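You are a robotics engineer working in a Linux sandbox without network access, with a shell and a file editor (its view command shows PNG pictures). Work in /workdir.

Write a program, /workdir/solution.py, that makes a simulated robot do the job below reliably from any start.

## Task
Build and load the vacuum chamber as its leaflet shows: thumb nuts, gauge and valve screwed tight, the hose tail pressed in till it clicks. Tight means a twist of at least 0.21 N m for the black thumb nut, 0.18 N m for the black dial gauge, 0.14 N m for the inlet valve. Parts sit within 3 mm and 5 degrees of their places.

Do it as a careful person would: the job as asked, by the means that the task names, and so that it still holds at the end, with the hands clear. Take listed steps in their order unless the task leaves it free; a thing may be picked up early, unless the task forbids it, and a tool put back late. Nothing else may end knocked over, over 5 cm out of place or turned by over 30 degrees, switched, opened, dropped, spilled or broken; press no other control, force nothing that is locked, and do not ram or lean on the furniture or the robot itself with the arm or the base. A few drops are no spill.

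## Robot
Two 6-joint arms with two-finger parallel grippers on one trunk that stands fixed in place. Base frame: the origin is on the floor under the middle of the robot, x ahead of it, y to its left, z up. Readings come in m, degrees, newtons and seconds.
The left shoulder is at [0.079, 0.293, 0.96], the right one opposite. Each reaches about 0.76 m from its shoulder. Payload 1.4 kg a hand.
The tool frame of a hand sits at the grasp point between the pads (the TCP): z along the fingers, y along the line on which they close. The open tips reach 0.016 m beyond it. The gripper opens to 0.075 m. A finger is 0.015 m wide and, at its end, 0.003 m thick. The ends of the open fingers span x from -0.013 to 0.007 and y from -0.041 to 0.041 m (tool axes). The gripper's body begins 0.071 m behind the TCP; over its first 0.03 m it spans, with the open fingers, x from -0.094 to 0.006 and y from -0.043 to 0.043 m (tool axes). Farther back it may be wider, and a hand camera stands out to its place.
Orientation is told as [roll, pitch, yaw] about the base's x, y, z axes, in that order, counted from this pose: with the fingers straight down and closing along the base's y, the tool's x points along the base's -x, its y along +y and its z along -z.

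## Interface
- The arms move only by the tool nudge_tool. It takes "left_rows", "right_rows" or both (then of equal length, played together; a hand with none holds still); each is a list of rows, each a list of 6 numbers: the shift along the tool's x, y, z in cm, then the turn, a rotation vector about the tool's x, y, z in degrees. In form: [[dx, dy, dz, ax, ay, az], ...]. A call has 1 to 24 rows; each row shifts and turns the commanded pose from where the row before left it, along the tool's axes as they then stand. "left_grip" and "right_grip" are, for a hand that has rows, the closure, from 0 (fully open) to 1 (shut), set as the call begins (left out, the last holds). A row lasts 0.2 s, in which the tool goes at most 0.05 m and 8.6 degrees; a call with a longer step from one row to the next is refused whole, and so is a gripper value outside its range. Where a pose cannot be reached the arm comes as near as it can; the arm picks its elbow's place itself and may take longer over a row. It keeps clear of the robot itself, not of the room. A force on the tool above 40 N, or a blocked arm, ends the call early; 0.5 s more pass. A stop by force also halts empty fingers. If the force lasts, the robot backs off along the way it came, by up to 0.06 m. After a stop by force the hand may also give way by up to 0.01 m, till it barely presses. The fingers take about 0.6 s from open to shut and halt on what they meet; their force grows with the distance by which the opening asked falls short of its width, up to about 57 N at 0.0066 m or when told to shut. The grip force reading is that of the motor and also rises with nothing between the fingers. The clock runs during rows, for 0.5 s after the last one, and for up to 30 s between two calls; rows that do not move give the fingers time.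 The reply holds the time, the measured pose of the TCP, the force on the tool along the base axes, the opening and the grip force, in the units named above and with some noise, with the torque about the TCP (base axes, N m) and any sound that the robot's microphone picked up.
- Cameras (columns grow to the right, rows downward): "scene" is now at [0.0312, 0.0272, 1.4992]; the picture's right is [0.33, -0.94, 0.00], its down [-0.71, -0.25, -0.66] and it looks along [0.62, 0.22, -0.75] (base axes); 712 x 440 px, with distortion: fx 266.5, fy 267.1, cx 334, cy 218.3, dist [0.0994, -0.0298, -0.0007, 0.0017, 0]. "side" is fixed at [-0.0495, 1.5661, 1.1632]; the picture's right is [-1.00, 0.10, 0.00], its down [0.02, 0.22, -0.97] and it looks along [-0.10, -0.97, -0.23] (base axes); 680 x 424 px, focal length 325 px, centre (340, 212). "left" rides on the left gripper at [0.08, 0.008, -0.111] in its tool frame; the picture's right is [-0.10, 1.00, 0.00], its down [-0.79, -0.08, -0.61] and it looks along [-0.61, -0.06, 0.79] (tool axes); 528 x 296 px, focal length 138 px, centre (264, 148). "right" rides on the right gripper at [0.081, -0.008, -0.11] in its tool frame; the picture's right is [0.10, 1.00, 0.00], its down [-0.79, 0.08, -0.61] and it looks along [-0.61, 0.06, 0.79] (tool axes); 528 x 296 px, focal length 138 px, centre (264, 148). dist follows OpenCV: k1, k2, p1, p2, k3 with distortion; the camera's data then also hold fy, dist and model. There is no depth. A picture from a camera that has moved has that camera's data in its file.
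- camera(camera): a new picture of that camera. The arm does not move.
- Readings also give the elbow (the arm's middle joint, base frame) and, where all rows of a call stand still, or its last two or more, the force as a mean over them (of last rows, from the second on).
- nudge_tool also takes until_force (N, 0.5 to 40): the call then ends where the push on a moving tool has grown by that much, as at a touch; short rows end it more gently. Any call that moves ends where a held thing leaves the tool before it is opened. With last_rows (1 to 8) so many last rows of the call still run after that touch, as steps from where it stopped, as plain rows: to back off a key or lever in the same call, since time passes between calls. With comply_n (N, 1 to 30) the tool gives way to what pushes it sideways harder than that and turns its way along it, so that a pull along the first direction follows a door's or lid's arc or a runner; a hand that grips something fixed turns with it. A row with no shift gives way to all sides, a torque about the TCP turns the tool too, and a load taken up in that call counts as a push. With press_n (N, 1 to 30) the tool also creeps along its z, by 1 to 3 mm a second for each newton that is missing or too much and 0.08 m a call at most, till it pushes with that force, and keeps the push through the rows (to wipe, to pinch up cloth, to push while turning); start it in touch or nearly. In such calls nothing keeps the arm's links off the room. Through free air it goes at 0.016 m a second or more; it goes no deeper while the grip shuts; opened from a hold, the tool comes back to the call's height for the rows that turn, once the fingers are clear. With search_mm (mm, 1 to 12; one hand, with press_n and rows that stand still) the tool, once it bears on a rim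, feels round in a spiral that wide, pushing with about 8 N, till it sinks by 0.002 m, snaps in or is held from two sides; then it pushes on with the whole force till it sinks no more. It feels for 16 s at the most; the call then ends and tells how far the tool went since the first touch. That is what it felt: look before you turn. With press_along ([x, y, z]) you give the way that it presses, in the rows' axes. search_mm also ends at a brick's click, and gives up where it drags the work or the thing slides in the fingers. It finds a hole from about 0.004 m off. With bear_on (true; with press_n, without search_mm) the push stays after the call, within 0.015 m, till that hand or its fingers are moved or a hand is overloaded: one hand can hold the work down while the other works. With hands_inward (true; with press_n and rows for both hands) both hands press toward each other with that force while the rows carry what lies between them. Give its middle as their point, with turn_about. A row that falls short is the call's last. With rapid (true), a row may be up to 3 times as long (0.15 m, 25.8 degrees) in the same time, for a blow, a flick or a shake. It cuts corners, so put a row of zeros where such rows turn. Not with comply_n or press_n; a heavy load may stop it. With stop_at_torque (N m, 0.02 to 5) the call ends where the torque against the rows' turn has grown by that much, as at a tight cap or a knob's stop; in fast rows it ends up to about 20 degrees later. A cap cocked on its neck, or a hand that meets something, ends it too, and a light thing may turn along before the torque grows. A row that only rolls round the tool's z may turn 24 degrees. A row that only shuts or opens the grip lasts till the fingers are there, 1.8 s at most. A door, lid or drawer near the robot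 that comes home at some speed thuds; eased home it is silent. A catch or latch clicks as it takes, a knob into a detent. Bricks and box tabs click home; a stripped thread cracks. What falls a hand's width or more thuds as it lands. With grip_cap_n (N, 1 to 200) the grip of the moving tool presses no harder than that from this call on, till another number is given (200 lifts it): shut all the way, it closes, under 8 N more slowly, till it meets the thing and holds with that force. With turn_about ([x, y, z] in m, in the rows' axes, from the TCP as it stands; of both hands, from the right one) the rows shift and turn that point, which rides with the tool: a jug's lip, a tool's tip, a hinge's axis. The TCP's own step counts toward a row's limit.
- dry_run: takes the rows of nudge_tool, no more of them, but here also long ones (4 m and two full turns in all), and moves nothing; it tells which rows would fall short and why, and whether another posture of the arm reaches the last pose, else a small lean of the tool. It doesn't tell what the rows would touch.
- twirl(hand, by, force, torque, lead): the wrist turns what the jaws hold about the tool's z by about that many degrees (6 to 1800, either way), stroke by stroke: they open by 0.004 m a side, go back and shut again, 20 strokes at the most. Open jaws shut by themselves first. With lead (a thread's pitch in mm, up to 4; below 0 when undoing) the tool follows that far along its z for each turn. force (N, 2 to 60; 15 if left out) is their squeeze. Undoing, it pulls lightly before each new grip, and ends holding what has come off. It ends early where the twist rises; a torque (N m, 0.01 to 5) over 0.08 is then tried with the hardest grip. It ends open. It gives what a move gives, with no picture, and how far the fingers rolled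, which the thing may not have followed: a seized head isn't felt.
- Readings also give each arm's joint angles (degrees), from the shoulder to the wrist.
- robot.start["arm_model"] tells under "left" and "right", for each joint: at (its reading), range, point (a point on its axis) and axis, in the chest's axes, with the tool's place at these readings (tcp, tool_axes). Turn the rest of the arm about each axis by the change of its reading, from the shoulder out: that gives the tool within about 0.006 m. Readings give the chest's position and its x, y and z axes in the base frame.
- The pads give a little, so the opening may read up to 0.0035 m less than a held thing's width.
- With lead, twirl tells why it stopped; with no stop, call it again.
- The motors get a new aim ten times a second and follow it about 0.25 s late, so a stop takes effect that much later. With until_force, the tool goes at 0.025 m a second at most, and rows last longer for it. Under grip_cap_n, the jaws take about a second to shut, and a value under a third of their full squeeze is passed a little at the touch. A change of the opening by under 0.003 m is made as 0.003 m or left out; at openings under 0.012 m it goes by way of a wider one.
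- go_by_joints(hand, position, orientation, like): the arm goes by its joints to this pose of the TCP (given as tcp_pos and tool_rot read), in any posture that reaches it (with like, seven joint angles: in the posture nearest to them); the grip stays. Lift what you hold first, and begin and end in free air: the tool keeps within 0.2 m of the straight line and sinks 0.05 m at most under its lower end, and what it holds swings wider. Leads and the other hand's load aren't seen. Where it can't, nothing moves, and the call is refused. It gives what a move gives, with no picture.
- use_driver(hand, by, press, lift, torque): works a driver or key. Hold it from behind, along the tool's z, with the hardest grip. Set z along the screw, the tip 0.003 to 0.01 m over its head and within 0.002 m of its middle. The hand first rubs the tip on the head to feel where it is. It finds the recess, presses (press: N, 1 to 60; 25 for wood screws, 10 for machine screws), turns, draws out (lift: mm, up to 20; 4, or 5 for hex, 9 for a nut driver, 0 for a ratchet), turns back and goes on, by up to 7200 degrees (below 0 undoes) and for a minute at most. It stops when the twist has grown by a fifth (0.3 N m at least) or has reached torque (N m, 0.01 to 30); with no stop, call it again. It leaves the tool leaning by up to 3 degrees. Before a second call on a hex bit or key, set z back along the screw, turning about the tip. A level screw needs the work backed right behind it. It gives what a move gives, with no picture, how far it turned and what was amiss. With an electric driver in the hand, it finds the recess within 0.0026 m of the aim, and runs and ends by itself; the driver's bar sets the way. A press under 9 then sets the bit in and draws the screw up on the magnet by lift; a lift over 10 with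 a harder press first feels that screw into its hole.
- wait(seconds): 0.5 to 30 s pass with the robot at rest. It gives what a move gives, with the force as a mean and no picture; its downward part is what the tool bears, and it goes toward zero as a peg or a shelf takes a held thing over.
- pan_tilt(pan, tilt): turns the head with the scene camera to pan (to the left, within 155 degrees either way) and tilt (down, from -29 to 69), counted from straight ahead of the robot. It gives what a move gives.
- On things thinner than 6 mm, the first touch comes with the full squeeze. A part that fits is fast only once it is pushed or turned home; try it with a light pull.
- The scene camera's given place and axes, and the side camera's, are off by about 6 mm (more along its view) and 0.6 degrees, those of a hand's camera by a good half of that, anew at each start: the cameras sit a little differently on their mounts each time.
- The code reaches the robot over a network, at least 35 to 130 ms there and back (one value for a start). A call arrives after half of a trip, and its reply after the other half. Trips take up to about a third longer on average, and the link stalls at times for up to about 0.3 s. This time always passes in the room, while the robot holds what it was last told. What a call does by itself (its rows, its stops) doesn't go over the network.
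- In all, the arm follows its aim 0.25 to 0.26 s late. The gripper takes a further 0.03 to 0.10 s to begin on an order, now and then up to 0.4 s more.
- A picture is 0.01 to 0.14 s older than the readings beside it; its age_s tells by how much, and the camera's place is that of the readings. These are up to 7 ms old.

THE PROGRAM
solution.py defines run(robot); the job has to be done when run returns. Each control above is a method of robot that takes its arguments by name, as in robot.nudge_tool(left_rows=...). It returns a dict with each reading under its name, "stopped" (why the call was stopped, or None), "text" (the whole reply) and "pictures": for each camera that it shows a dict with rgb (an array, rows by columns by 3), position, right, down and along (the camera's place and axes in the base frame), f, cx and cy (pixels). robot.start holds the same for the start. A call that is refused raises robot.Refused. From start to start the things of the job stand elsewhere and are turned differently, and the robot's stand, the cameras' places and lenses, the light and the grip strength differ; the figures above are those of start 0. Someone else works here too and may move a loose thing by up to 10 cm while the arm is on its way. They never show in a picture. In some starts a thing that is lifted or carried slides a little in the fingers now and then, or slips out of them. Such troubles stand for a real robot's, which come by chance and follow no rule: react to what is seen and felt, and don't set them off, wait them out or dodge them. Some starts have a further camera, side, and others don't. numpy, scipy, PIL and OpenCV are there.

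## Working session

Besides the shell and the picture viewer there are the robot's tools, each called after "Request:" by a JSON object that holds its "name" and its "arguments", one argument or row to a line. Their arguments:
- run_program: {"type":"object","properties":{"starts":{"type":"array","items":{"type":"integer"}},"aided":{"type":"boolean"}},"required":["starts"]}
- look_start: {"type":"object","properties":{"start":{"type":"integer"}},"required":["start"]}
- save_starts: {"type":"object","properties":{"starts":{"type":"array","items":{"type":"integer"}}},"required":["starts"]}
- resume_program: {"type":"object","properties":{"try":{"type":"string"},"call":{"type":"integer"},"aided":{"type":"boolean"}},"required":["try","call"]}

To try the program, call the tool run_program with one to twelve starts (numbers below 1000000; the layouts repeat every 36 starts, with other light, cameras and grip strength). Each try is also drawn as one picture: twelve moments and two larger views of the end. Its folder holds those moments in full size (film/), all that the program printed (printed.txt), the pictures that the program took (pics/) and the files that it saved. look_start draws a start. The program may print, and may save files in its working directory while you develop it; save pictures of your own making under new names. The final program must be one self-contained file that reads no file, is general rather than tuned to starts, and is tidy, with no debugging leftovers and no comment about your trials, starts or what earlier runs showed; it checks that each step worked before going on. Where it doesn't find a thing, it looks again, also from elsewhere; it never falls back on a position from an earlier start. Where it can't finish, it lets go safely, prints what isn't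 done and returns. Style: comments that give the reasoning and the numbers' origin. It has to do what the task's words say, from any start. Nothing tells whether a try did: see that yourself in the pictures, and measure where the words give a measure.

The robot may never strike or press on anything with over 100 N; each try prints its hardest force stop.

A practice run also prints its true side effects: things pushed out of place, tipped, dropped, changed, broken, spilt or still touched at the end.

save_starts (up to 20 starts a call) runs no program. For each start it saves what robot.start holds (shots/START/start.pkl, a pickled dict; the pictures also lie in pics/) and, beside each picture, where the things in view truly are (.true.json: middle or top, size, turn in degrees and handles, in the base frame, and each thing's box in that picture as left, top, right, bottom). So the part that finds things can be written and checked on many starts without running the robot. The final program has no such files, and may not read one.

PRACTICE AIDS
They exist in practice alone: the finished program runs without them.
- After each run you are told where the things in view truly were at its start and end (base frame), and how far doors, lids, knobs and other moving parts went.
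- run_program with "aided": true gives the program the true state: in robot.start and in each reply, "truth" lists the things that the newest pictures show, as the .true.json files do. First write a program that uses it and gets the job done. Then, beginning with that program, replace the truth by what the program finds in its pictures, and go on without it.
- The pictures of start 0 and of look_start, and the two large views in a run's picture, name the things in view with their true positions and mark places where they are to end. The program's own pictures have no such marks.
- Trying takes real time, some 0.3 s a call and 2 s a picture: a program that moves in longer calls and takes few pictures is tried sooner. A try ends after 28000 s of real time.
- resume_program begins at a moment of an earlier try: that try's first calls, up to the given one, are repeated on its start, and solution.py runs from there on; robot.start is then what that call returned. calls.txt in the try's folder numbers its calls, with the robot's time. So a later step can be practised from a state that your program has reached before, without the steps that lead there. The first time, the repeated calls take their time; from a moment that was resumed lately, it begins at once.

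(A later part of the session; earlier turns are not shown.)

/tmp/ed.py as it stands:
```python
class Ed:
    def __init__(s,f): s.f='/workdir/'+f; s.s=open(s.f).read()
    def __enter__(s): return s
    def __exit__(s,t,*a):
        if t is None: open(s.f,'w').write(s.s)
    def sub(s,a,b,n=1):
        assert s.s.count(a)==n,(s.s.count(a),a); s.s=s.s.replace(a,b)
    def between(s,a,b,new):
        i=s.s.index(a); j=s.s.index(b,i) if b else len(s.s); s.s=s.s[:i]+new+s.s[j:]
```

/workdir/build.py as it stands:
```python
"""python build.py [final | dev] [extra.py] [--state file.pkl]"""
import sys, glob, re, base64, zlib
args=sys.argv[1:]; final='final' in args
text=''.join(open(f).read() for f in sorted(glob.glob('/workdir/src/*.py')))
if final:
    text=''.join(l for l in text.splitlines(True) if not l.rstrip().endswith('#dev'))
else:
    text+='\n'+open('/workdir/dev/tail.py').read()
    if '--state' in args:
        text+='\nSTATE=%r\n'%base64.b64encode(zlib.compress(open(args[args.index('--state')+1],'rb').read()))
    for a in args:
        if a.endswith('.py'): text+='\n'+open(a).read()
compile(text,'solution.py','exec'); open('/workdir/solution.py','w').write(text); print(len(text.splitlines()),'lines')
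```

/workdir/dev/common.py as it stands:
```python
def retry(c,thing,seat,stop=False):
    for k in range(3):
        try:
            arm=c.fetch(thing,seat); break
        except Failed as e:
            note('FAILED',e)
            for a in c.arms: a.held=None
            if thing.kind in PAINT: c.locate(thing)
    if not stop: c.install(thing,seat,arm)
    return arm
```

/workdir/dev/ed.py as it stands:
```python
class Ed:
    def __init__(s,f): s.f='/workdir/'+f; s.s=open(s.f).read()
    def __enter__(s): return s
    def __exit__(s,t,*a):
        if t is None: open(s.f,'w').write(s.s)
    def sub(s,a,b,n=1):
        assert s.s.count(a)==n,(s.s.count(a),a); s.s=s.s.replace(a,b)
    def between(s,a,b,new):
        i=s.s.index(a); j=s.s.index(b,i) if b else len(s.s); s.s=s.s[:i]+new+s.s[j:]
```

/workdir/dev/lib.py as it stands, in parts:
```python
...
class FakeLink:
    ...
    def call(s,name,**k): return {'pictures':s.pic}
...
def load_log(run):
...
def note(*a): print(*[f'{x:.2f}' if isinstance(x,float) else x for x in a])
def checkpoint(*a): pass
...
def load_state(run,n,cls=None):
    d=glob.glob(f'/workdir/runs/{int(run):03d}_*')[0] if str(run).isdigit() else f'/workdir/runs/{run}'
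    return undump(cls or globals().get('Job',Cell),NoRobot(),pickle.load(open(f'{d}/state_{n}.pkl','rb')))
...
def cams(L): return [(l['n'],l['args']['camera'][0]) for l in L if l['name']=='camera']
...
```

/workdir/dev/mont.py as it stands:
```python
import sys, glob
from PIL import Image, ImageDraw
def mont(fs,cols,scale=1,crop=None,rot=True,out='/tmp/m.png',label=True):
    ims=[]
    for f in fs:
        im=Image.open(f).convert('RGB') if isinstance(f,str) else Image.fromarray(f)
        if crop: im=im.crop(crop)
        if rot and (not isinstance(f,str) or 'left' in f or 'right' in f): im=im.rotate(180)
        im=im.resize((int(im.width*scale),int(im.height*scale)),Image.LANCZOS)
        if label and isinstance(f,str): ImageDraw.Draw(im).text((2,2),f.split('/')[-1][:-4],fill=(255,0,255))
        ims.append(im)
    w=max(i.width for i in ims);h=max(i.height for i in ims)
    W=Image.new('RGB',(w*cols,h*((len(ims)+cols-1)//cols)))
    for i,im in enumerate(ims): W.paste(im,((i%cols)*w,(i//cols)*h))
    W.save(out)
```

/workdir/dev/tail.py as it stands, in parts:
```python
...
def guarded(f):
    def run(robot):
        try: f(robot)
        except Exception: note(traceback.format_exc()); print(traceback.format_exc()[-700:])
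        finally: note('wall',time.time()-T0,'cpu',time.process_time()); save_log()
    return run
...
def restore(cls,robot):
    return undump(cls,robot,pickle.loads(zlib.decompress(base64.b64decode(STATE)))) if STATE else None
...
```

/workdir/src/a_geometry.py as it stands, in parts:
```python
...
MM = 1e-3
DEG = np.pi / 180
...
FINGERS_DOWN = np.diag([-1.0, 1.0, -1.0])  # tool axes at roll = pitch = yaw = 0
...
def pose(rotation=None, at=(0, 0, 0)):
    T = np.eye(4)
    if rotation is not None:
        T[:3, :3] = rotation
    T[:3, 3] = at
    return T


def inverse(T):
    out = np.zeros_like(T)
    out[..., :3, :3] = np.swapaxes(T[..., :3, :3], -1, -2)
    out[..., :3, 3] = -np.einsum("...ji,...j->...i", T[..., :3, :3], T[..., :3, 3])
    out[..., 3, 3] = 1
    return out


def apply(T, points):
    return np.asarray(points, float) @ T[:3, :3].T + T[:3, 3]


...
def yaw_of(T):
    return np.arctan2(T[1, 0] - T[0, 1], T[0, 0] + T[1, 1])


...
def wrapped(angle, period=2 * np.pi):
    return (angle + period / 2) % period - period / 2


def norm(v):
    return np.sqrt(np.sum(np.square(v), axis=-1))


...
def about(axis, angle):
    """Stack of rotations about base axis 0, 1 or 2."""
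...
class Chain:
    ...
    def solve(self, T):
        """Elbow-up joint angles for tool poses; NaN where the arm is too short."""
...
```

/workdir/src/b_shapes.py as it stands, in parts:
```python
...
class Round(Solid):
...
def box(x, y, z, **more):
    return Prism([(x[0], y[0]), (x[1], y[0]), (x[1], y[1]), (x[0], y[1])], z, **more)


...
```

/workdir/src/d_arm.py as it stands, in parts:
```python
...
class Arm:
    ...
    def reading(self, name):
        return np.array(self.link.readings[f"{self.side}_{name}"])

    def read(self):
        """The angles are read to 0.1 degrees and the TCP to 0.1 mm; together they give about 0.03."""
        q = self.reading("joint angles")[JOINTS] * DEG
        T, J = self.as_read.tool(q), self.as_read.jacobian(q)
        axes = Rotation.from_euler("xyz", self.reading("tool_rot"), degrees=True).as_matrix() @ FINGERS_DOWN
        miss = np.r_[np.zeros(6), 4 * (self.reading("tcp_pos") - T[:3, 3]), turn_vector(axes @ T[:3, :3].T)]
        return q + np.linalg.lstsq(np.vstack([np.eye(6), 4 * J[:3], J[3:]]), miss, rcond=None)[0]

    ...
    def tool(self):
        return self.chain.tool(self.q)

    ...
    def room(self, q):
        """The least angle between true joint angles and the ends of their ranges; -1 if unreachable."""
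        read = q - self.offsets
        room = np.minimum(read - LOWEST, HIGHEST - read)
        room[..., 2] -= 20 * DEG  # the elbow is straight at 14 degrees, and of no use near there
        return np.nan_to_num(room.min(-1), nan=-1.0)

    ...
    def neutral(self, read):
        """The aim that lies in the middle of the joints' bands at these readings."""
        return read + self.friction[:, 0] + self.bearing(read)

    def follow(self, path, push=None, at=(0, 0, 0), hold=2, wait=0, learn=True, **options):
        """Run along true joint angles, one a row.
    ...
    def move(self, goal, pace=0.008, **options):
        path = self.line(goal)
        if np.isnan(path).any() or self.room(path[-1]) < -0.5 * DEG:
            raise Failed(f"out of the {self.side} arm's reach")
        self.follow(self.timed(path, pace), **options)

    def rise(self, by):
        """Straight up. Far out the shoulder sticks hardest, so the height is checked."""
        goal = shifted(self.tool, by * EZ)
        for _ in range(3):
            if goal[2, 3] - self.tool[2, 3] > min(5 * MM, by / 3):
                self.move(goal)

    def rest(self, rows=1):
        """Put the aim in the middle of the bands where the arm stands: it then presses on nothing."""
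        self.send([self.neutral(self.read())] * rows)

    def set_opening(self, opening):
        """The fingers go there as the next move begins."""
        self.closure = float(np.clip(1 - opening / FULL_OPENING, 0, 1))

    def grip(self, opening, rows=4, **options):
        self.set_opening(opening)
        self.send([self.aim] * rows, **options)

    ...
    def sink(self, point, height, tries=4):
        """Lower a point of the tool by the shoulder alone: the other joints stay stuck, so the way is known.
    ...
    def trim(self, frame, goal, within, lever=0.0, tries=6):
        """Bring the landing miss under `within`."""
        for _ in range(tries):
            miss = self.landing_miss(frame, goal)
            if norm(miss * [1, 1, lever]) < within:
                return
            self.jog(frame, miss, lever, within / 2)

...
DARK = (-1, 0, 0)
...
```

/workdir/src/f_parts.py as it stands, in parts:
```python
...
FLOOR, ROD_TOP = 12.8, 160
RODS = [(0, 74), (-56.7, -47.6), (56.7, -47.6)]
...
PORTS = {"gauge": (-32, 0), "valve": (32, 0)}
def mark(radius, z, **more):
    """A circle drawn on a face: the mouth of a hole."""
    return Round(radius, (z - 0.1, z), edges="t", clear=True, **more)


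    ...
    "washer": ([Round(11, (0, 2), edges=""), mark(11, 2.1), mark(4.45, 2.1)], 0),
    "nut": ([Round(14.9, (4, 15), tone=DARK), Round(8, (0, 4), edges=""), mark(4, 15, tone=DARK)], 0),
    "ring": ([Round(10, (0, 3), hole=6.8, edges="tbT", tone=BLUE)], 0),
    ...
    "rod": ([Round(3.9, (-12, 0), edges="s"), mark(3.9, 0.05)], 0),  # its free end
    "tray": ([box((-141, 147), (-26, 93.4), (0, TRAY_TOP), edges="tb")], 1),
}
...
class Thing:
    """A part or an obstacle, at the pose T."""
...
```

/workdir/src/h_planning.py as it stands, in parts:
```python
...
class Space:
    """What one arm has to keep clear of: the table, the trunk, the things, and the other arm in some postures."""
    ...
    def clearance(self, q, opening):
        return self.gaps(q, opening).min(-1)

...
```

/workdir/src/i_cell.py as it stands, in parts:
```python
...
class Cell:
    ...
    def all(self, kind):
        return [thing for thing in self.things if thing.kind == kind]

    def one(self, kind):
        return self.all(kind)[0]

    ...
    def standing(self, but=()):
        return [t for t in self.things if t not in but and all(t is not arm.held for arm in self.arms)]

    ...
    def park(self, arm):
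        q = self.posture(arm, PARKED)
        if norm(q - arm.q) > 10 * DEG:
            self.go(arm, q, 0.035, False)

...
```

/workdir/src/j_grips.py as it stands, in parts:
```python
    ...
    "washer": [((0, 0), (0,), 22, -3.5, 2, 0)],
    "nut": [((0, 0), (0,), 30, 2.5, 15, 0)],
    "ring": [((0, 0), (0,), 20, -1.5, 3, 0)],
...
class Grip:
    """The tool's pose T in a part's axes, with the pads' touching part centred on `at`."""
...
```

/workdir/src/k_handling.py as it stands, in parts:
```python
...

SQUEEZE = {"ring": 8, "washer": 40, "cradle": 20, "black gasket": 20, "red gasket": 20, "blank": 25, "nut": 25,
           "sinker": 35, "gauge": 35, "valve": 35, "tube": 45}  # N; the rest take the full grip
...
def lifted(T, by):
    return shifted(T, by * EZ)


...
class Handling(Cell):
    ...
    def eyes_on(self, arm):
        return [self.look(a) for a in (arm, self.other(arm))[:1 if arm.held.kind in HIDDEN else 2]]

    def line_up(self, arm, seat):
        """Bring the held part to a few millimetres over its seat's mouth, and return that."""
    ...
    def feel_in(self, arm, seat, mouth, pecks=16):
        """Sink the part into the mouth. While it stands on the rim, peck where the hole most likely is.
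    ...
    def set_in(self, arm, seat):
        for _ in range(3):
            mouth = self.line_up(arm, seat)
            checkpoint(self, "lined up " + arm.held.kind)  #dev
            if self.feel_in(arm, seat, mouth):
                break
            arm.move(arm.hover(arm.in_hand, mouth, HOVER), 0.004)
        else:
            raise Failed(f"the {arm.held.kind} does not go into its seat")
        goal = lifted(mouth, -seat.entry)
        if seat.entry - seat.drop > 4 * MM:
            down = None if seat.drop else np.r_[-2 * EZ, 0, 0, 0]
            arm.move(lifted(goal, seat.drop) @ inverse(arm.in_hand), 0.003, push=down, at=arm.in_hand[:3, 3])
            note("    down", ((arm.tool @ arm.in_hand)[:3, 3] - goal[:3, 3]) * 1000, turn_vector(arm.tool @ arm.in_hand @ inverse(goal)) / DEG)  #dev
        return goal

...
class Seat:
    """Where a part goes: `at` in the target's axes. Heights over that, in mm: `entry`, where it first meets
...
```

View /tmp/m.png

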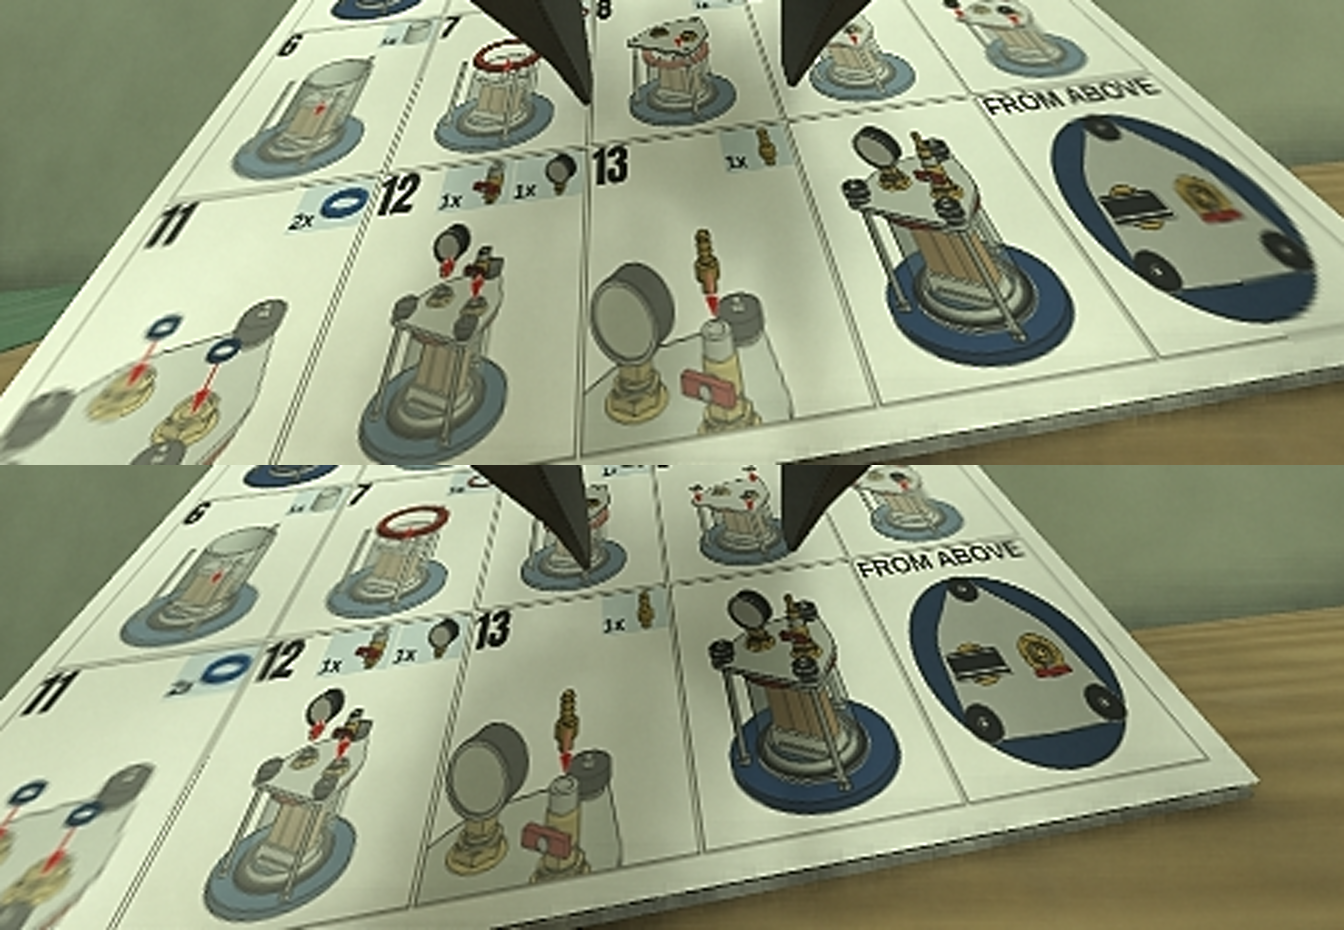

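```bash
cd /workdir && cat > /tmp/a.py <<'EOF'
exec(open('/workdir/dev/lib.py').read())
seen={}
for run in (30,31):
  for x in load_log(run):
    for t in x['reply'].get('truth',[]): seen.setdefault(t['name'],{k:v for k,v in t.items() if k not in('name','box','boxes')})
for k,v in seen.items(): print(k,v)
L=load_log(30); c=load_state(30,510,Handling); lid=c.one('lid'); tray=c.one('tray'); ims=[]
print(cams(L))
EOF
python /tmp/a.py
```

```text
chamber base {'centre': [0.436, 0.111, 0.82], 'size': [0.176, 0.176, 0.16], 'yaw': -79.0, 'tilt': 0, 'foot_top_z': [0.74, 0.9]}
flat black gasket {'centre': [0.437, 0.111, 0.755], 'size': [0.12, 0.12, 0.004], 'yaw': -136.0, 'tilt': 0, 'foot_top_z': [0.753, 0.757]}
red rim gasket {'centre': [0.682, 0.48, 0.745], 'size': [0.12, 0.12, 0.01], 'yaw': -173.0, 'tilt': 0, 'foot_top_z': [0.74, 0.75]}
clear chamber tube {'centre': [0.435, 0.111, 0.812], 'size': [0.108, 0.108, 0.11], 'yaw': 69.0, 'tilt': 0, 'foot_top_z': [0.757, 0.867]}
white blank cradle {'centre': [0.435, 0.11, 0.763], 'size': [0.075, 0.03, 0.02], 'yaw': 101.0, 'tilt': 0, 'foot_top_z': [0.753, 0.773]}
steel sinker weight {'centre': [0.434, 0.108, 0.842], 'size': [0.078, 0.03, 0.024], 'yaw': 100.0, 'tilt': 0, 'foot_top_z': [0.83, 0.854]}
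chamber lid {'centre': [0.621, -0.1, 0.76], 'size': [0.141, 0.151, 0.016], 'yaw': -80.0, 'tilt': 0, 'foot_top_z': [0.752, 0.768]}
maple pen blank {'centre': [0.431, 0.133, 0.797], 'size': [0.02, 0.02, 0.08], 'yaw': 12.0, 'tilt': 0, 'foot_top_z': [0.757, 0.837]}
wide steel washer {'centre': [0.362, -0.077, 0.767], 'size': [0.022, 0.022, 0.002], 'yaw': -82.0, 'tilt': 0, 'foot_top_z': [0.766, 0.768]}
blue sealing ring {'centre': [0.385, -0.244, 0.767], 'size': [0.02, 0.02, 0.003], 'yaw': -82.0, 'tilt': 0, 'foot_top_z': [0.766, 0.769]}
black thumb nut {'centre': [0.343, 0.351, 0.747], 'size': [0.03, 0.03, 0.015], 'yaw': 45.0, 'tilt': 0, 'foot_top_z': [0.74, 0.755]}
[(418, 'l'), (420, 'l'), (431, 'l'), (436, 'l'), (438, 'l'), (439, 'r'), (443, 'l'), (444, 'r'), (451, 'l'), (452, 'r'), (454, 'r'), (456, 'r'), (463, 'r'), (469, 'r'), (471, 'r'), (472, 'l'), (477, 'r'), (478, 'l'), (491, 'r'), (492, 'l'), (496, 'l'), (498, 'l'), (504, 'l'), (506, 'l'), (508, 'l'), (510, 'l'), (524, 'l'), (525, 'r'), (527, 'l'), (529, 'l'), (535, 'l'), (538, 'l'), (540, 'l'), (545, 'l'), (560, 'l'), (569, 'l'), (581, 'l'), (590, 'l'), (598, 'l'), (601, 'l'), (606, 'l'), (619, 'l'), (620, 'r'), (622, 'r'), (624, 'r'), (630, 'r'), (633, 'r'), (635, 'r'), (642, 'r'), (666, 'r'), (667, 'l'), (669, 'l'), (671, 'l'), (676, 'l'), (680, 'l'), (682, 'l'), (684, 'l')]
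```

```bash
cd /workdir && cat > /tmp/e.py <<'EOF'
exec(open('dev/ed.py').read())
with Ed('src/f_parts.py') as e:
    e.sub('''"nut": ([Round(14.9, (4, 15), tone=DARK), Round(8, (0, 4), edges=""), mark(4, 15, tone=DARK)], 0),''',
          '''"nut": ([Round(14.8, (5.9, 15.4), tone=DARK), Round(8, (0, 5.9), edges=""), mark(4, 15.4, tone=DARK)], 0),''')
    e.sub('''    "tray": ([box((-141''','''    "port": ([Round(13, (-9.5, -1.3), edges=""), mark(7, -1.25, tone=DARK)], 0),  # its top
    "tray": ([box((-141''')
with Ed('src/j_grips.py') as e:
    e.sub('''"nut": [((0, 0), (0,), 30, 2.5, 15, 0)],''','''"nut": [((0, 0), (0,), 30, 3, 15, 0)],''')
with Ed('src/k_handling.py') as e:
    e.sub('''"blank": 25, "nut": 25,''','''"blank": 25, "nut": 40,''')
    e.sub('''            if self.feel_in(arm, seat, mouth):
''','''            if seat.drop >= seat.entry:
                arm.trim(arm.in_hand, mouth, 0.3 * MM)
                arm.sink(arm.in_hand[:3, 3], mouth[2, 3])
                break
            if self.feel_in(arm, seat, mouth):
''')
EOF
python /tmp/e.py
cat > src/l_screwing.py <<'EOF'


# ---------------------------------------------------------------------------
# Screwing. With the fingers upright the arms hardly reach the lid, so the hand stays
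# leaned and circles the screw's axis, stroke by stroke.
# ---------------------------------------------------------------------------

TURNS = np.arange(-270, 271, 5) * DEG  # of the hand about a screw, counted from facing away from the shoulder


class Crank:
    """One arm's grip on an upright screw, and the range of turns that it can hold it at."""

    def __init__(self, arm, T, grip, space, opening):
        self.arm, self.grip, self.opening, self.at = arm, grip, opening, T[:3, 3].copy()
        out = T[:2, 3] - arm.chain.root[:2]
        angles = np.arctan2(out[1], out[0]) + TURNS - yaw_of(grip.T @ pose(FINGERS_DOWN))
        q = self.joints(angles)
        able = arm.room(q) > 5 * DEG
        able[able] = space.clearance(q[able], opening) > 1.5 * MM
        runs = [list(run) for good, run in itertools.groupby(range(len(q)), lambda k: able[k]) if good]
        run = max(runs, key=lambda run: len(run) - 0.01 * abs(TURNS[run].mean()), default=[0])
        self.low, self.high = angles[run[0]], angles[run[-1]]
        self.span = self.high - self.low

    def joints(self, angles, down=0.0):
        poses = np.tile(pose(at=self.at), (len(angles), 1, 1))
        poses[:, :3, :3] = about(2, np.asarray(angles))
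        poses[:, 2, 3] -= down
        return self.arm.chain.solve(poses @ self.grip.T)

    @property
    def angle(self):
        middle = (self.low + self.high) / 2
        return middle + wrapped(yaw_of(self.arm.tool @ inverse(self.grip.T)) - middle)

    def swing(self, to, down=0.0, step=7.5 * DEG, **options):
        """Circle the axis to an angle, `step` a row, and `down` lower."""
        count = int(abs(to - self.angle) / step) + 3
        speed = np.minimum(np.minimum(np.arange(count) + 1, count - np.arange(count)), 2.0)
        share = np.cumsum(speed) / speed.sum()
        self.arm.follow(self.joints(self.angle + share * (to - self.angle), share * down), at=self.point, **options)
        self.at[2] -= down

    @property
    def point(self):
        return inverse(self.grip.T)[:3, 3]
EOF
cat > dev/t7.py <<'EOF'
def tr(c,arm,kind,p):
    v=c.link.call('camera',camera=arm.side)
    t=[t for t in v.get('truth',[]) if kind in t['name']]
    if t: t=min(t,key=lambda t:norm(np.array(t['centre'])-p)); note('   TRUTH',t['name'],t['centre'],t['size'],t['foot_top_z'],t['yaw'],t['tilt'])
    else: note('   truth has',[t['name'][-8:] for t in v.get('truth',[])])
def crank_for(c,arm,thing,T,at,across,width,tip,top,opening):
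    sp=Space(arm,c.standing([thing])); held=arm.held; arm.held=None
    ks=[Crank(arm,T,Grip(at,across*DEG,l*DEG,width,tip,top),sp,opening) for l in (12,18,24,30,36)]; arm.held=held
    note('spans',[round(k.span/DEG) for k in ks]); return max(ks,key=lambda k:min(k.span/DEG,200)-abs(k.grip.lean/DEG-20))
def st(c,k,s):
    arm=k.arm; note(s,'ang',k.angle/DEG,(apply(arm.tool,k.point)-k.at)*1000,(arm.aim-arm.neutral(arm.read()))/DEG,arm.opening*1000,arm.reading('moment'),arm.reading('finger_force'))
DOWN=np.array([[0,0,-1.5,0,0,0]]*2,float)
def _t(robot):
    c=restore(Handling,robot); l,r=c.arms; base=c.one('base'); arm=l; nut=arm.held; lid=c.one('lid')
    rods=lambda k:Thing('rod',base.T@pose(at=np.r_[RODS[k],ROD_TOP]*MM))
    seat=Seat(rods(1),(0,0,-21),21,45,.45,drop=11); arm.grip(0,5,grip_cap_n=45)
    arm.as_taken=arm.in_hand=arm.in_hand@pose(at=[0,0,0])
    for k in range(3):
        mouth=c.line_up(arm,seat); ok=c.feel_in(arm,seat,mouth,10); note('ENTRY',ok)
        if k==2: break
        arm.rest(); arm.rise(mouth[2,3]+.012-(arm.tool@arm.in_hand)[2,3])
    if not ok: return
    arm.move(lifted(mouth,-10*MM)@inverse(arm.in_hand),.003,push=DOWN*2,at=arm.in_hand[:3,3])
    T=lifted(mouth,-14*MM); arm.rest(); arm.grip(.042,4); arm.held=None; nut.T=T; tr(c,arm,'nut',T[:3,3])
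    k=crank_for(c,arm,nut,T,(0,0),0,30,3,15,.042); c.park(r)
    arm.move(arm.chain.tool(k.joints([k.angle])[0]),.003); turned=0
    for n in range(12):
        arm.set_opening(.042); k.swing(k.high,wait=1); st(c,k,'back')
        arm.set_opening(0); a=k.angle; k.swing(k.low,min(k.span/2/np.pi*.00125,k.at[2]-(mouth[2,3]-.021)),push=DOWN,wait=4,grip_cap_n=12); turned+=a-k.angle; st(c,k,f'turn {turned/DEG:.0f}')
        tr(c,arm,'nut',T[:3,3]); arm.rest()
        if turned>2350*DEG: break
    arm.set_opening(.042); k.swing((k.high+k.low)/2+.5,wait=1); arm.grip(0,6,grip_cap_n=200); st(c,k,'hard'); tr(c,arm,'nut',T[:3,3])
    for m in (0,.2,.4,.6,.8,1,1.3,1.6,2):
        w=[[0,0,0,0,0,-m]]*2
        for rep in range(2): k.swing(k.angle-1*DEG,push=w,hold=4); st(c,k,f'torque {m}')
        tr(c,arm,'nut',T[:3,3])
    arm.rest(2); arm.grip(.042,4); arm.rise(.04); nut.fitted=True; nut.T=lifted(mouth,-.021); checkpoint(c,'nut done')
    ports={n:Thing('port',lid.T@pose(at=np.r_[xy,16]*MM)) for n,xy in PORTS.items()}
    for ring,n in zip(c.all('ring'),('valve','gauge')):
        try:
            arm=retry(c,ring,Seat(ports[n],(0,0,-1.3),3.3,30,1,drop=3.3,lift=20)); tr(c,arm,'ring',ports[n].T[:3,3])
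        except Failed as e: note('FAILED',e); return
    valve=c.one('valve'); seat=Seat(ports['valve'],(0,0,1.7),12,35,.5,drop=6,lift=25)
    arm=retry(c,valve,seat,True); mouth=c.line_up(arm,seat); note('ENTRY',c.feel_in(arm,seat,mouth,12)); c.eyes_on(arm); tr(c,arm,'valve',mouth[:3,3])
run=guarded(_t)
EOF
python build.py dev/common.py dev/t7.py --state runs/030_start0/state_681.pkl; cat > /tmp/a.py <<'EOF'
exec(open('/workdir/dev/lib.py').read()); src=open('/workdir/dev/t7.py').read(); exec(src[:src.index('def _t')])
c=load_state(30,681,Handling); base=c.one('base'); nut=c.arms[0].held
for k in range(3):
  for arm in c.arms:
    K=crank_for(c,arm,nut,base.T@pose(at=np.r_[RODS[k],143]*MM),(0,0),0,30,3,15,.042); print(k,arm.side,K.low/DEG,K.high/DEG,K.angle/DEG)
EOF
python /tmp/a.py
```

```text
2192 lines
spans [130, 150, 160, 160, 160]
0 left -10.694003385261745 149.30599661473823 70.74577345141329
spans [0, 0, 0, 0, 40]
0 right 114.29289727630889 154.29289727630888 35.13861129042594
spans [225, 215, 205, 200, 195]
1 left -38.26005700051259 176.73994299948743 70.75221573804956
spans [0, 0, 60, 100, 120]
1 right 86.22278173986271 206.22278173986268 35.13861129042594
spans [225, 210, 200, 190, 180]
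2 left -50.68004163986909 159.31995836013093 70.75221573804956
spans [200, 180, 180, 170, 170]
2 right 36.557315165179894 236.55731516517992 35.133038846830104
```

```bash
cd /workdir && sed -i 's/arm.as_taken=arm.in_hand=arm.in_hand@pose(at=\[0,0,0\])/arm.as_taken=arm.in_hand=shifted(arm.in_hand,np.array([1.7,0,-.6])*MM)/' dev/t7.py && python build.py dev/common.py dev/t7.py --state runs/030_start0/state_681.pkl
```

```text
2192 lines
```

Request:
{"name": "resume_program", "arguments": {
  "try": "030_start0",
  "call": 681,
  "aided": true
}}

```text
start 0: the program ran to its end; ended at 1542 s after 168 calls; force stops 0; side effects: none; picture: runs/032_start0/film.png
truly, at the start (base frame, m): chamber base middle [0.515, 0.11, 0.82], turned -83.0 degrees; flat black gasket middle [0.462, 0.455, 0.754], turned -86.0 degrees; red rim gasket middle [0.682, 0.48, 0.745], turned -173.0 degrees; clear chamber tube middle [0.613, 0.297, 0.795], turned 98.0 degrees; white blank cradle middle [0.496, 0.261, 0.75], turned -155.0 degrees; steel sinker weight middle [0.4, 0.31, 0.752], turned -95.0 degrees; chamber lid middle [0.621, -0.1, 0.76], turned -80.0 degrees; maple pen blank middle [0.449, -0.217, 0.785], turned -82.0 degrees; maple pen blank middle [0.455, -0.261, 0.785], turned -82.0 degrees; maple pen blank middle [0.461, -0.306, 0.785], turned -82.0 degrees; wide steel washer middle [0.363, -0.077, 0.767], turned -82.0 degrees; wide steel washer middle [0.37, -0.133, 0.767], turned -82.0 degrees; wide steel washer middle [0.378, -0.188, 0.767], turned -82.0 degrees; blue sealing ring middle [0.386, -0.244, 0.767], turned -82.0 degrees; blue sealing ring middle [0.393, -0.299, 0.767], turned -82.0 degrees; black thumb nut middle [0.343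, 0.351, 0.747], turned 45.0 degrees
truly, at the end (base frame, m): chamber base middle [0.436, 0.11, 0.82], turned -79.0 degrees; flat black gasket middle [0.437, 0.11, 0.755], turned -136.0 degrees; red rim gasket middle [0.434, 0.111, 0.871], turned 139.0 degrees; clear chamber tube middle [0.435, 0.111, 0.812], turned 69.0 degrees; white blank cradle middle [0.435, 0.109, 0.763], turned 101.0 degrees; steel sinker weight middle [0.434, 0.108, 0.842], turned 100.0 degrees; chamber lid middle [0.447, 0.113, 0.885], turned -79.0 degrees; maple pen blank middle [0.431, 0.133, 0.797], turned 12.0 degrees; maple pen blank middle [0.436, 0.11, 0.797], turned 12.0 degrees; maple pen blank middle [0.44, 0.086, 0.797], turned 13.0 degrees; wide steel washer middle [0.377, 0.157, 0.876], turned -43.0 degrees; wide steel washer middle [0.508, 0.125, 0.887], turned -42.0 degrees; wide steel washer middle [0.419, 0.061, 0.886], turned -53.0 degrees; blue sealing ring middle [0.393, -0.299, 0.767], turned -82.0 degrees; black thumb nut middle [0.378, 0.157, 0.885], turned 98.0 degrees; black thumb nut middle [0.356, 0.23, 0.747], turned -132.0 degrees
Traceback (most recent call last):
  File "solution.py", line 2110, in run
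    try: f(robot)
         ~^^^^^^^
  File "solution.py", line 2188, in _t
    arm=retry(c,ring,Seat(ports[n],(0,0,-1.3),3.3,30,1,drop=3.3,lift=20)); tr(c,arm,'ring',ports[n].T[:3,3])
  File "solution.py", line 2145, in retry
    if not stop: c.install(thing,seat,arm)
                                      ^^^
UnboundLocalError: cannot access local variable 'arm' where it is not associated with a value
```

```bash
cd /workdir; grep -v -e "sank" -e "kept" -e anchor runs/032_start0/notes.txt | cut -c1-200
```

```text
 683     target [-0.09 -0.03 -0.02] 0.53 0.73
 683     held [-0.08  0.05  0.29] [ 0.01 -2.05 -0.  ] 0.77 0.58 28.80
 683     miss [3.04 0.7 ] 0.00 askew 0.15 above 17.45
 686     target [0.1  0.22 0.  ] 0.80 0.35
 686     held [-0.16  0.1   0.24] [-0.03 -2.77 -0.  ] 0.84 0.58 28.80
 686     miss [-0.35  2.27] -0.01 askew 1.40 above 4.53
 689     target [-0.1  -0.12 -0.01] 0.82 0.35
 689     held [-0.21  0.08  0.26] [-0.02 -2.92 -0.  ] 0.85 0.59 28.80
 689     miss [-0.84 -3.15] 0.01 askew 1.56 above 3.94
 691     target [-0.02 -0.1   0.01] 0.21 0.32
 691     held [-0.18  0.1   0.23] [-0.04 -2.95 -0.  ] 0.86 0.59 28.80
 691     miss [0.19 0.91] 0.00 askew 0.98 above 4.06
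 698     under -0.35 at [-0.44 -0.37  0.  ] [-0.38 -0.39]
 699     under -0.49 at [-0.79 -0.08  0.  ] [-0.7  -0.12]
 700     under -0.30 at [-0.72  0.61  0.  ] [-0.67  0.59]
 702     under 7.52 at [ 2.38 -0.44  0.  ] [0.98 0.17]
 702 ENTRY True
 705     target [ 0.1  -0.05  0.03] 0.85 0.73
 705     held [-0.13  0.03  0.31] [ 0.01 -2.45 -0.  ] 0.85 0.58 28.80
 705     miss [-0.07 -1.64] 0.02 askew 2.57 above 14.14
 708     target [-0.07 -0.17  0.  ] 1.00 0.22
 708     held [-0.18  0.1   0.3 ] [-0.   -3.14 -0.  ] 0.85 0.59 28.80
 708     miss [ 0.99 -0.02] 0.00 askew 0.50 above 2.65
 711     under 0.76 at [ 0.5  -0.21  0.  ] [ 0.36 -0.15]
 713     under 9.28 at [ 2.12 -0.39  0.  ] [0.39 0.38]
 713 ENTRY True
 716     target [-0.08 -0.18 -0.  ] 0.57 0.73
 716     held [-0.13  0.07  0.28] [-0.01 -2.56 -0.  ] 0.85 0.58 28.80
 716     miss [ 1.2  -2.48] 0.01 askew 3.25 above 12.85
 719     target [-0.   -0.17  0.02] 0.91 0.35
 719     held [-0.2   0.12  0.29] [-0.04 -3.05 -0.  ] 0.85 0.59 28.80
 719     miss [0.4  0.92] 0.00 askew 0.25 above 4.26
 721     under 0.03 at [-0.29 -0.31  0.  ] [-0.29 -0.31]
 722     under 0.04 at [-0.24  0.15  0.  ] [-0.25  0.15]
 723     under 0.09 at [-1.27  0.62  0.  ] [-1.28  0.63]
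 724     under 0.06 at [-0.39  0.18  0.  ] [-0.4   0.18]
 725     under 0.50 at [1.28 0.34 0.  ] [1.19 0.38]
 726     under -0.06 at [ 0.02 -0.28  0.  ] [ 0.03 -0.28]
 728     under 9.55 at [2.51 0.11 0.  ] [0.72 0.9 ]
 728 ENTRY True
 732    TRUTH black thumb nut [0.378, 0.157, 0.894] [0.03, 0.03, 0.015] [0.886, 0.901] 18.00 0
 732 spans [225, 215, 205, 200, 195]
 734 back ang 176.76 [ 0.52 -1.92  0.17] [-0.24 -0.04  0.08  0.02  0.02 -0.08] 41.90 [0.02 0.   0.01] 0.0
 736 turn 215 ang -38.23 [ 1.8   5.3  -0.42] [ 0.65  1.83 -0.78  0.96 -0.32 -0.95] 29.10 [-0.13 -0.11  0.06] 12.5
 737    TRUTH black thumb nut [0.378, 0.157, 0.893] [0.03, 0.03, 0.015] [0.886, 0.901] 162.00 0
 740 back ang 176.41 [-1.72 -2.19 -0.16] [-0.37  0.05 -0.09 -0.    0.07 -0.04] 42.10 [-0.03 -0.02  0.01] 0.1
 742 turn 430 ang -38.10 [ 2.29  5.93 -0.98] [ 0.56  1.82 -0.87  1.18 -0.72 -1.22] 28.80 [-0.07 -0.04  0.06] 8.4
 743    TRUTH black thumb nut [0.378, 0.157, 0.892] [0.03, 0.03, 0.015] [0.885, 0.9] -53.00 0
 746 back ang 176.20 [-0.47 -2.82 -0.19] [-0.43 -0.02  0.01  0.06  0.01  0.03] 41.90 [-0.03  0.    0.  ] 0.0
 748 turn 644 ang -38.24 [ 2.59  6.1  -0.73] [ 0.62  1.62 -0.54  0.85 -0.69 -1.01] 28.70 [-0.12 -0.1   0.03] 14.0
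 749    TRUTH black thumb nut [0.378, 0.157, 0.892] [0.03, 0.03, 0.015] [0.884, 0.899] 95.00 0
 752 back ang 176.50 [ 0.09 -1.43 -1.76] [-0.23 -0.12 -0.04  0.14 -0.02 -0.03] 41.70 [0.03 0.02 0.01] 0.1
 754 turn 859 ang -38.36 [ 1.9   5.67 -2.26] [ 0.55  1.41 -0.61  0.88 -0.62 -0.95] 28.80 [-0.05 -0.16  0.07] 13.6
 755    TRUTH black thumb nut [0.378, 0.157, 0.891] [0.03, 0.03, 0.015] [0.883, 0.898] -117.00 0
 758 back ang 176.34 [-0.1  -1.74 -0.91] [-0.3  -0.14  0.09 -0.01 -0.03  0.02] 41.90 [ 0.02 -0.02  0.  ] 0.1
 760 turn 1073 ang -38.29 [ 2.45  5.84 -1.36] [ 0.62  1.83 -0.98  1.3  -0.61 -0.95] 29.10 [-0.02 -0.1   0.05] 12.7
 761    TRUTH black thumb nut [0.378, 0.157, 0.89] [0.03, 0.03, 0.015] [0.883, 0.898] 31.00 0
 764 back ang 176.27 [-0.01 -2.8  -0.54] [-0.38 -0.1   0.08  0.05  0.02  0.02] 42.10 [ 0.01 -0.02  0.  ] 0.0
 766 turn 1288 ang -38.13 [ 2.95  6.65 -1.04] [ 0.64  1.67 -0.68  1.05 -0.84 -1.12] 29.10 [-0.07 -0.11  0.04] 12.2
 767    TRUTH black thumb nut [0.378, 0.157, 0.889] [0.03, 0.03, 0.015] [0.882, 0.897] 180.00 0
 770 back ang 176.40 [ 0.55 -2.18 -0.11] [-0.35 -0.02  0.01  0.12 -0.07 -0.04] 42.10 [ 0.   -0.01 -0.01] 0.1
 772 turn 1503 ang -38.34 [ 2.29  5.81 -0.83] [ 0.56  1.58 -0.5   0.77 -0.7  -0.98] 29.40 [-0.04 -0.07  0.03] 12.3
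 773    TRUTH black thumb nut [0.378, 0.157, 0.889] [0.03, 0.03, 0.015] [0.881, 0.896] -33.00 0
 776 back ang 176.20 [-1.28 -3.52 -0.15] [-0.54 -0.01 -0.    0.02  0.06 -0.03] 42.40 [-0.01 -0.02 -0.01] 0.1
 778 turn 1717 ang -38.12 [ 2.84  6.68 -1.09] [ 0.56  1.76 -0.8   1.17 -0.98 -1.22] 29.40 [-0.05 -0.08  0.04] 10.8
 779    TRUTH black thumb nut [0.378, 0.157, 0.888] [0.03, 0.03, 0.015] [0.88, 0.895] 116.00 0
 782 back ang 176.26 [ 0.66 -3.21  1.07] [-0.46 -0.07  0.23 -0.07 -0.04 -0.02] 42.40 [0.   0.06 0.  ] 0.1
 784 turn 1931 ang -38.22 [2.46 6.23 0.35] [ 0.55  1.82 -0.56  0.79 -0.84 -1.12] 29.50 [-0.08 -0.05  0.05] 11.8
 785    TRUTH black thumb nut [0.378, 0.157, 0.887] [0.03, 0.03, 0.015] [0.88, 0.895] -97.00 0
 788 back ang 176.33 [-1.56 -2.33  0.53] [-0.47  0.05 -0.02 -0.08 -0.02 -0.07] 41.60 [ 0.03 -0.02  0.  ] 0.1
 790 turn 2146 ang -38.34 [ 2.46  6.32 -0.88] [ 0.62  1.69 -0.67  0.93 -0.75 -0.92] 29.50 [-0.11 -0.1   0.07] 14.9
 791    TRUTH black thumb nut [0.378, 0.157, 0.886] [0.03, 0.03, 0.015] [0.879, 0.894] 49.00 0
 794 back ang 176.14 [-1.26 -2.81 -0.06] [-0.47  0.02 -0.04  0.03  0.02  0.04] 42.60 [-0.02  0.03 -0.01] 0.1
 796 turn 2360 ang -38.06 [ 2.56  6.44 -1.29] [ 0.53  1.7  -0.77  1.13 -0.93 -1.32] 29.40 [-0.12 -0.07  0.06] 9.9
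 797    TRUTH black thumb nut [0.378, 0.157, 0.886] [0.03, 0.03, 0.015] [0.878, 0.893] -164.00 0
 801 hard ang 98.21 [-1.97  0.88 -0.83] [-0.02 -0.09  0.07 -0.53 -0.6  -0.12] 28.80 [ 0.09  0.13 -0.04] 57.6
 802    TRUTH black thumb nut [0.378, 0.157, 0.886] [0.03, 0.03, 0.015] [0.878, 0.893] -164.00 0
 803 torque 0 ang 97.23 [-1.16  2.19 -1.02] [-0.52 -1.77  1.18 -1.75 -1.34 -0.7 ] 28.70 [0.2  0.   0.06] 56.9
 804 torque 0 ang 95.93 [-1.85  0.67 -0.88] [-0.24 -1.61  0.99 -1.56 -1.34 -0.66] 28.70 [-0.28  0.02  0.05] 57.6
 805    TRUTH black thumb nut [0.378, 0.157, 0.886] [0.03, 0.03, 0.015] [0.878, 0.893] -166.00 0
 806 torque 0.2 ang 94.06 [-1.14  2.21 -0.57] [-0.27 -1.62 -0.02 -1.59 -1.21 -0.88] 28.70 [-0.15 -0.18  0.09] 56.7
 807 torque 0.2 ang 91.96 [-1.86  0.51 -0.73] [-0.13 -1.55  0.94 -1.44 -1.3  -0.96] 28.70 [-0.37  0.07  0.12] 57.0
 808    TRUTH black thumb nut [0.378, 0.157, 0.886] [0.03, 0.03, 0.015] [0.878, 0.893] -170.00 0
 809 torque 0.4 ang 88.82 [-1.14  1.95 -0.82] [-0.12 -0.08  0.08 -1.6  -1.11 -0.76] 28.70 [-0.31 -0.2   0.1 ] 56.9
 810 torque 0.4 ang 85.69 [-1.95  0.89 -0.69] [ 0.1  -1.48  0.86 -1.35 -1.35 -1.01] 28.70 [-0.5   0.08  0.1 ] 57.2
 811    TRUTH black thumb nut [0.378, 0.157, 0.886] [0.03, 0.03, 0.015] [0.878, 0.893] -176.00 0
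 812 torque 0.6 ang 81.48 [-1.76  1.16 -0.68] [-0.14 -0.09  0.58 -1.64 -1.2  -0.98] 28.70 [-0.41 -0.09  0.08] 57.3
 813 torque 0.6 ang 77.33 [-1.8   1.16 -0.64] [-0.14 -1.55  0.97 -1.48 -1.22 -1.04] 28.70 [-0.43  0.06  0.09] 56.9
 814    TRUTH black thumb nut [0.378, 0.157, 0.886] [0.03, 0.03, 0.015] [0.878, 0.893] 176.00 0
 815 torque 0.8 ang 72.00 [-1.78  0.96 -0.8 ] [ 0.02 -0.07  0.05 -1.69 -1.15 -1.01] 28.70 [-0.57  0.03  0.1 ] 56.8
 816 torque 0.8 ang 66.39 [-1.93  1.37 -1.02] [ 0.07 -1.52  0.85 -1.46 -1.09 -0.7 ] 28.70 [-0.2   0.23  0.11] 56.8
 817    TRUTH black thumb nut [0.378, 0.157, 0.886] [0.03, 0.03, 0.015] [0.878, 0.893] 165.00 0
 818 torque 1 ang 60.00 [-1.55  1.16 -0.72] [ 0.19 -0.03 -1.26 -1.42 -1.25 -1.05] 28.70 [-0.57  0.13  0.15] 56.2
 819 torque 1 ang 53.70 [-1.66  1.62 -0.78] [ 0.24  0.01 -1.35 -0.11 -1.31 -1.06] 28.70 [-0.56  0.2   0.12] 57.0
 820    TRUTH black thumb nut [0.378, 0.157, 0.886] [0.03, 0.03, 0.015] [0.878, 0.893] 153.00 0
 821 torque 1.3 ang 45.94 [-1.26  1.62 -1.16] [ 0.48  1.54 -1.27 -0.64 -1.39 -1.22] 28.70 [-0.54  0.29  0.11] 57.2
 822 torque 1.3 ang 38.15 [-1.32  1.93 -0.98] [ 0.42  1.49 -1.13  0.36 -1.56 -1.14] 28.70 [-0.47  0.25  0.12] 57.2
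 823    TRUTH black thumb nut [0.378, 0.157, 0.885] [0.03, 0.03, 0.015] [0.878, 0.893] 137.00 0
 824 torque 1.6 ang 28.98 [-0.93  2.11 -1.05] [ 0.65  1.46 -1.09  0.09 -1.72 -1.3 ] 28.70 [-0.46  0.41  0.14] 57.2
 825 torque 1.6 ang 19.85 [-0.58  2.49 -1.39] [ 0.66  1.29 -0.94 -0.21 -1.78 -1.18] 28.70 [-0.34  0.37  0.13] 57.2
 826    TRUTH black thumb nut [0.378, 0.157, 0.885] [0.03, 0.03, 0.015] [0.878, 0.893] 119.00 0
 827 torque 2 ang 9.12 [-0.44  2.18 -1.33] [ 0.83  1.3  -0.92 -0.57 -2.03 -1.7 ] 28.80 [-0.2   0.51  0.15] 58.2
 828 torque 2 ang -1.60 [ 0.04  2.44 -1.37] [ 0.8   1.32 -0.97 -0.61 -2.06 -1.58] 28.80 [-0.1   0.47  0.13] 57.2
 829    TRUTH black thumb nut [0.378, 0.157, 0.885] [0.03, 0.03, 0.015] [0.878, 0.893] 98.00 0
 832 CHECKPOINT nut done wall 1002 clock 1506.60
 832 PLAN ring right 0.96 24.00 [180. 210.]
 834   sight ring [ 0.02 -0.08 -0.01] -0.00 0.82 0.61
 836   sight ring [ 0.1  -0.17 -0.01] -0.00 0.90 0.61
 839   at grasp [-0.24 -0.73 -0.05] [-1.16  0.43  0.02]
 840   opening 19.20 9.9
 842     held [-0.11 -0.04 -0.51] [0.01 1.49 0.  ] 1.00 0.43 19.20
 842 CHECKPOINT took ring wall 1017 clock 1524.20
 845    ~ heard: thud | stopped in row 18 (right hand): the held thing left the tool; the commanded pose is now the measured one
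 845 FAILED the right arm was stopped: stopped in row 18 (right hand): the held thing left the tool; the commanded pose is now the measured one
 845 PLAN ring right 0.92 24.00 [  0. 210.]
 847   sight ring [13.55 11.65  0.27] 0.00 0.34 0.61
 847 FAILED the ring is not where it was
 847 PLAN ring right 0.92 24.00 [  0. 210.]
 849   sight ring [ 5.91 -7.7  -0.06] 0.00 0.02 0.61
 849 FAILED the ring is not where it was
 849 Traceback (most recent call last):
  File "solution.py", line 2110, in run
    try: f(robot)
         ~^^^^^^^
  File "solution.py", line 2188, in _t
    arm=retry(c,ring,Seat(ports[n],(0,0,-1.3),3.3,30,1,drop=3.3,lift=20)); tr(c,arm,'ring',ports[n].T[:3,3])
  File "solution.py", line 2145, in retry
    if not stop: c.install(thing,seat,arm)
                                      ^^^
UnboundLocalError: cannot access local variable 'arm' where it is not associated with a value

 849 wall 1034.02 cpu 5.32
```

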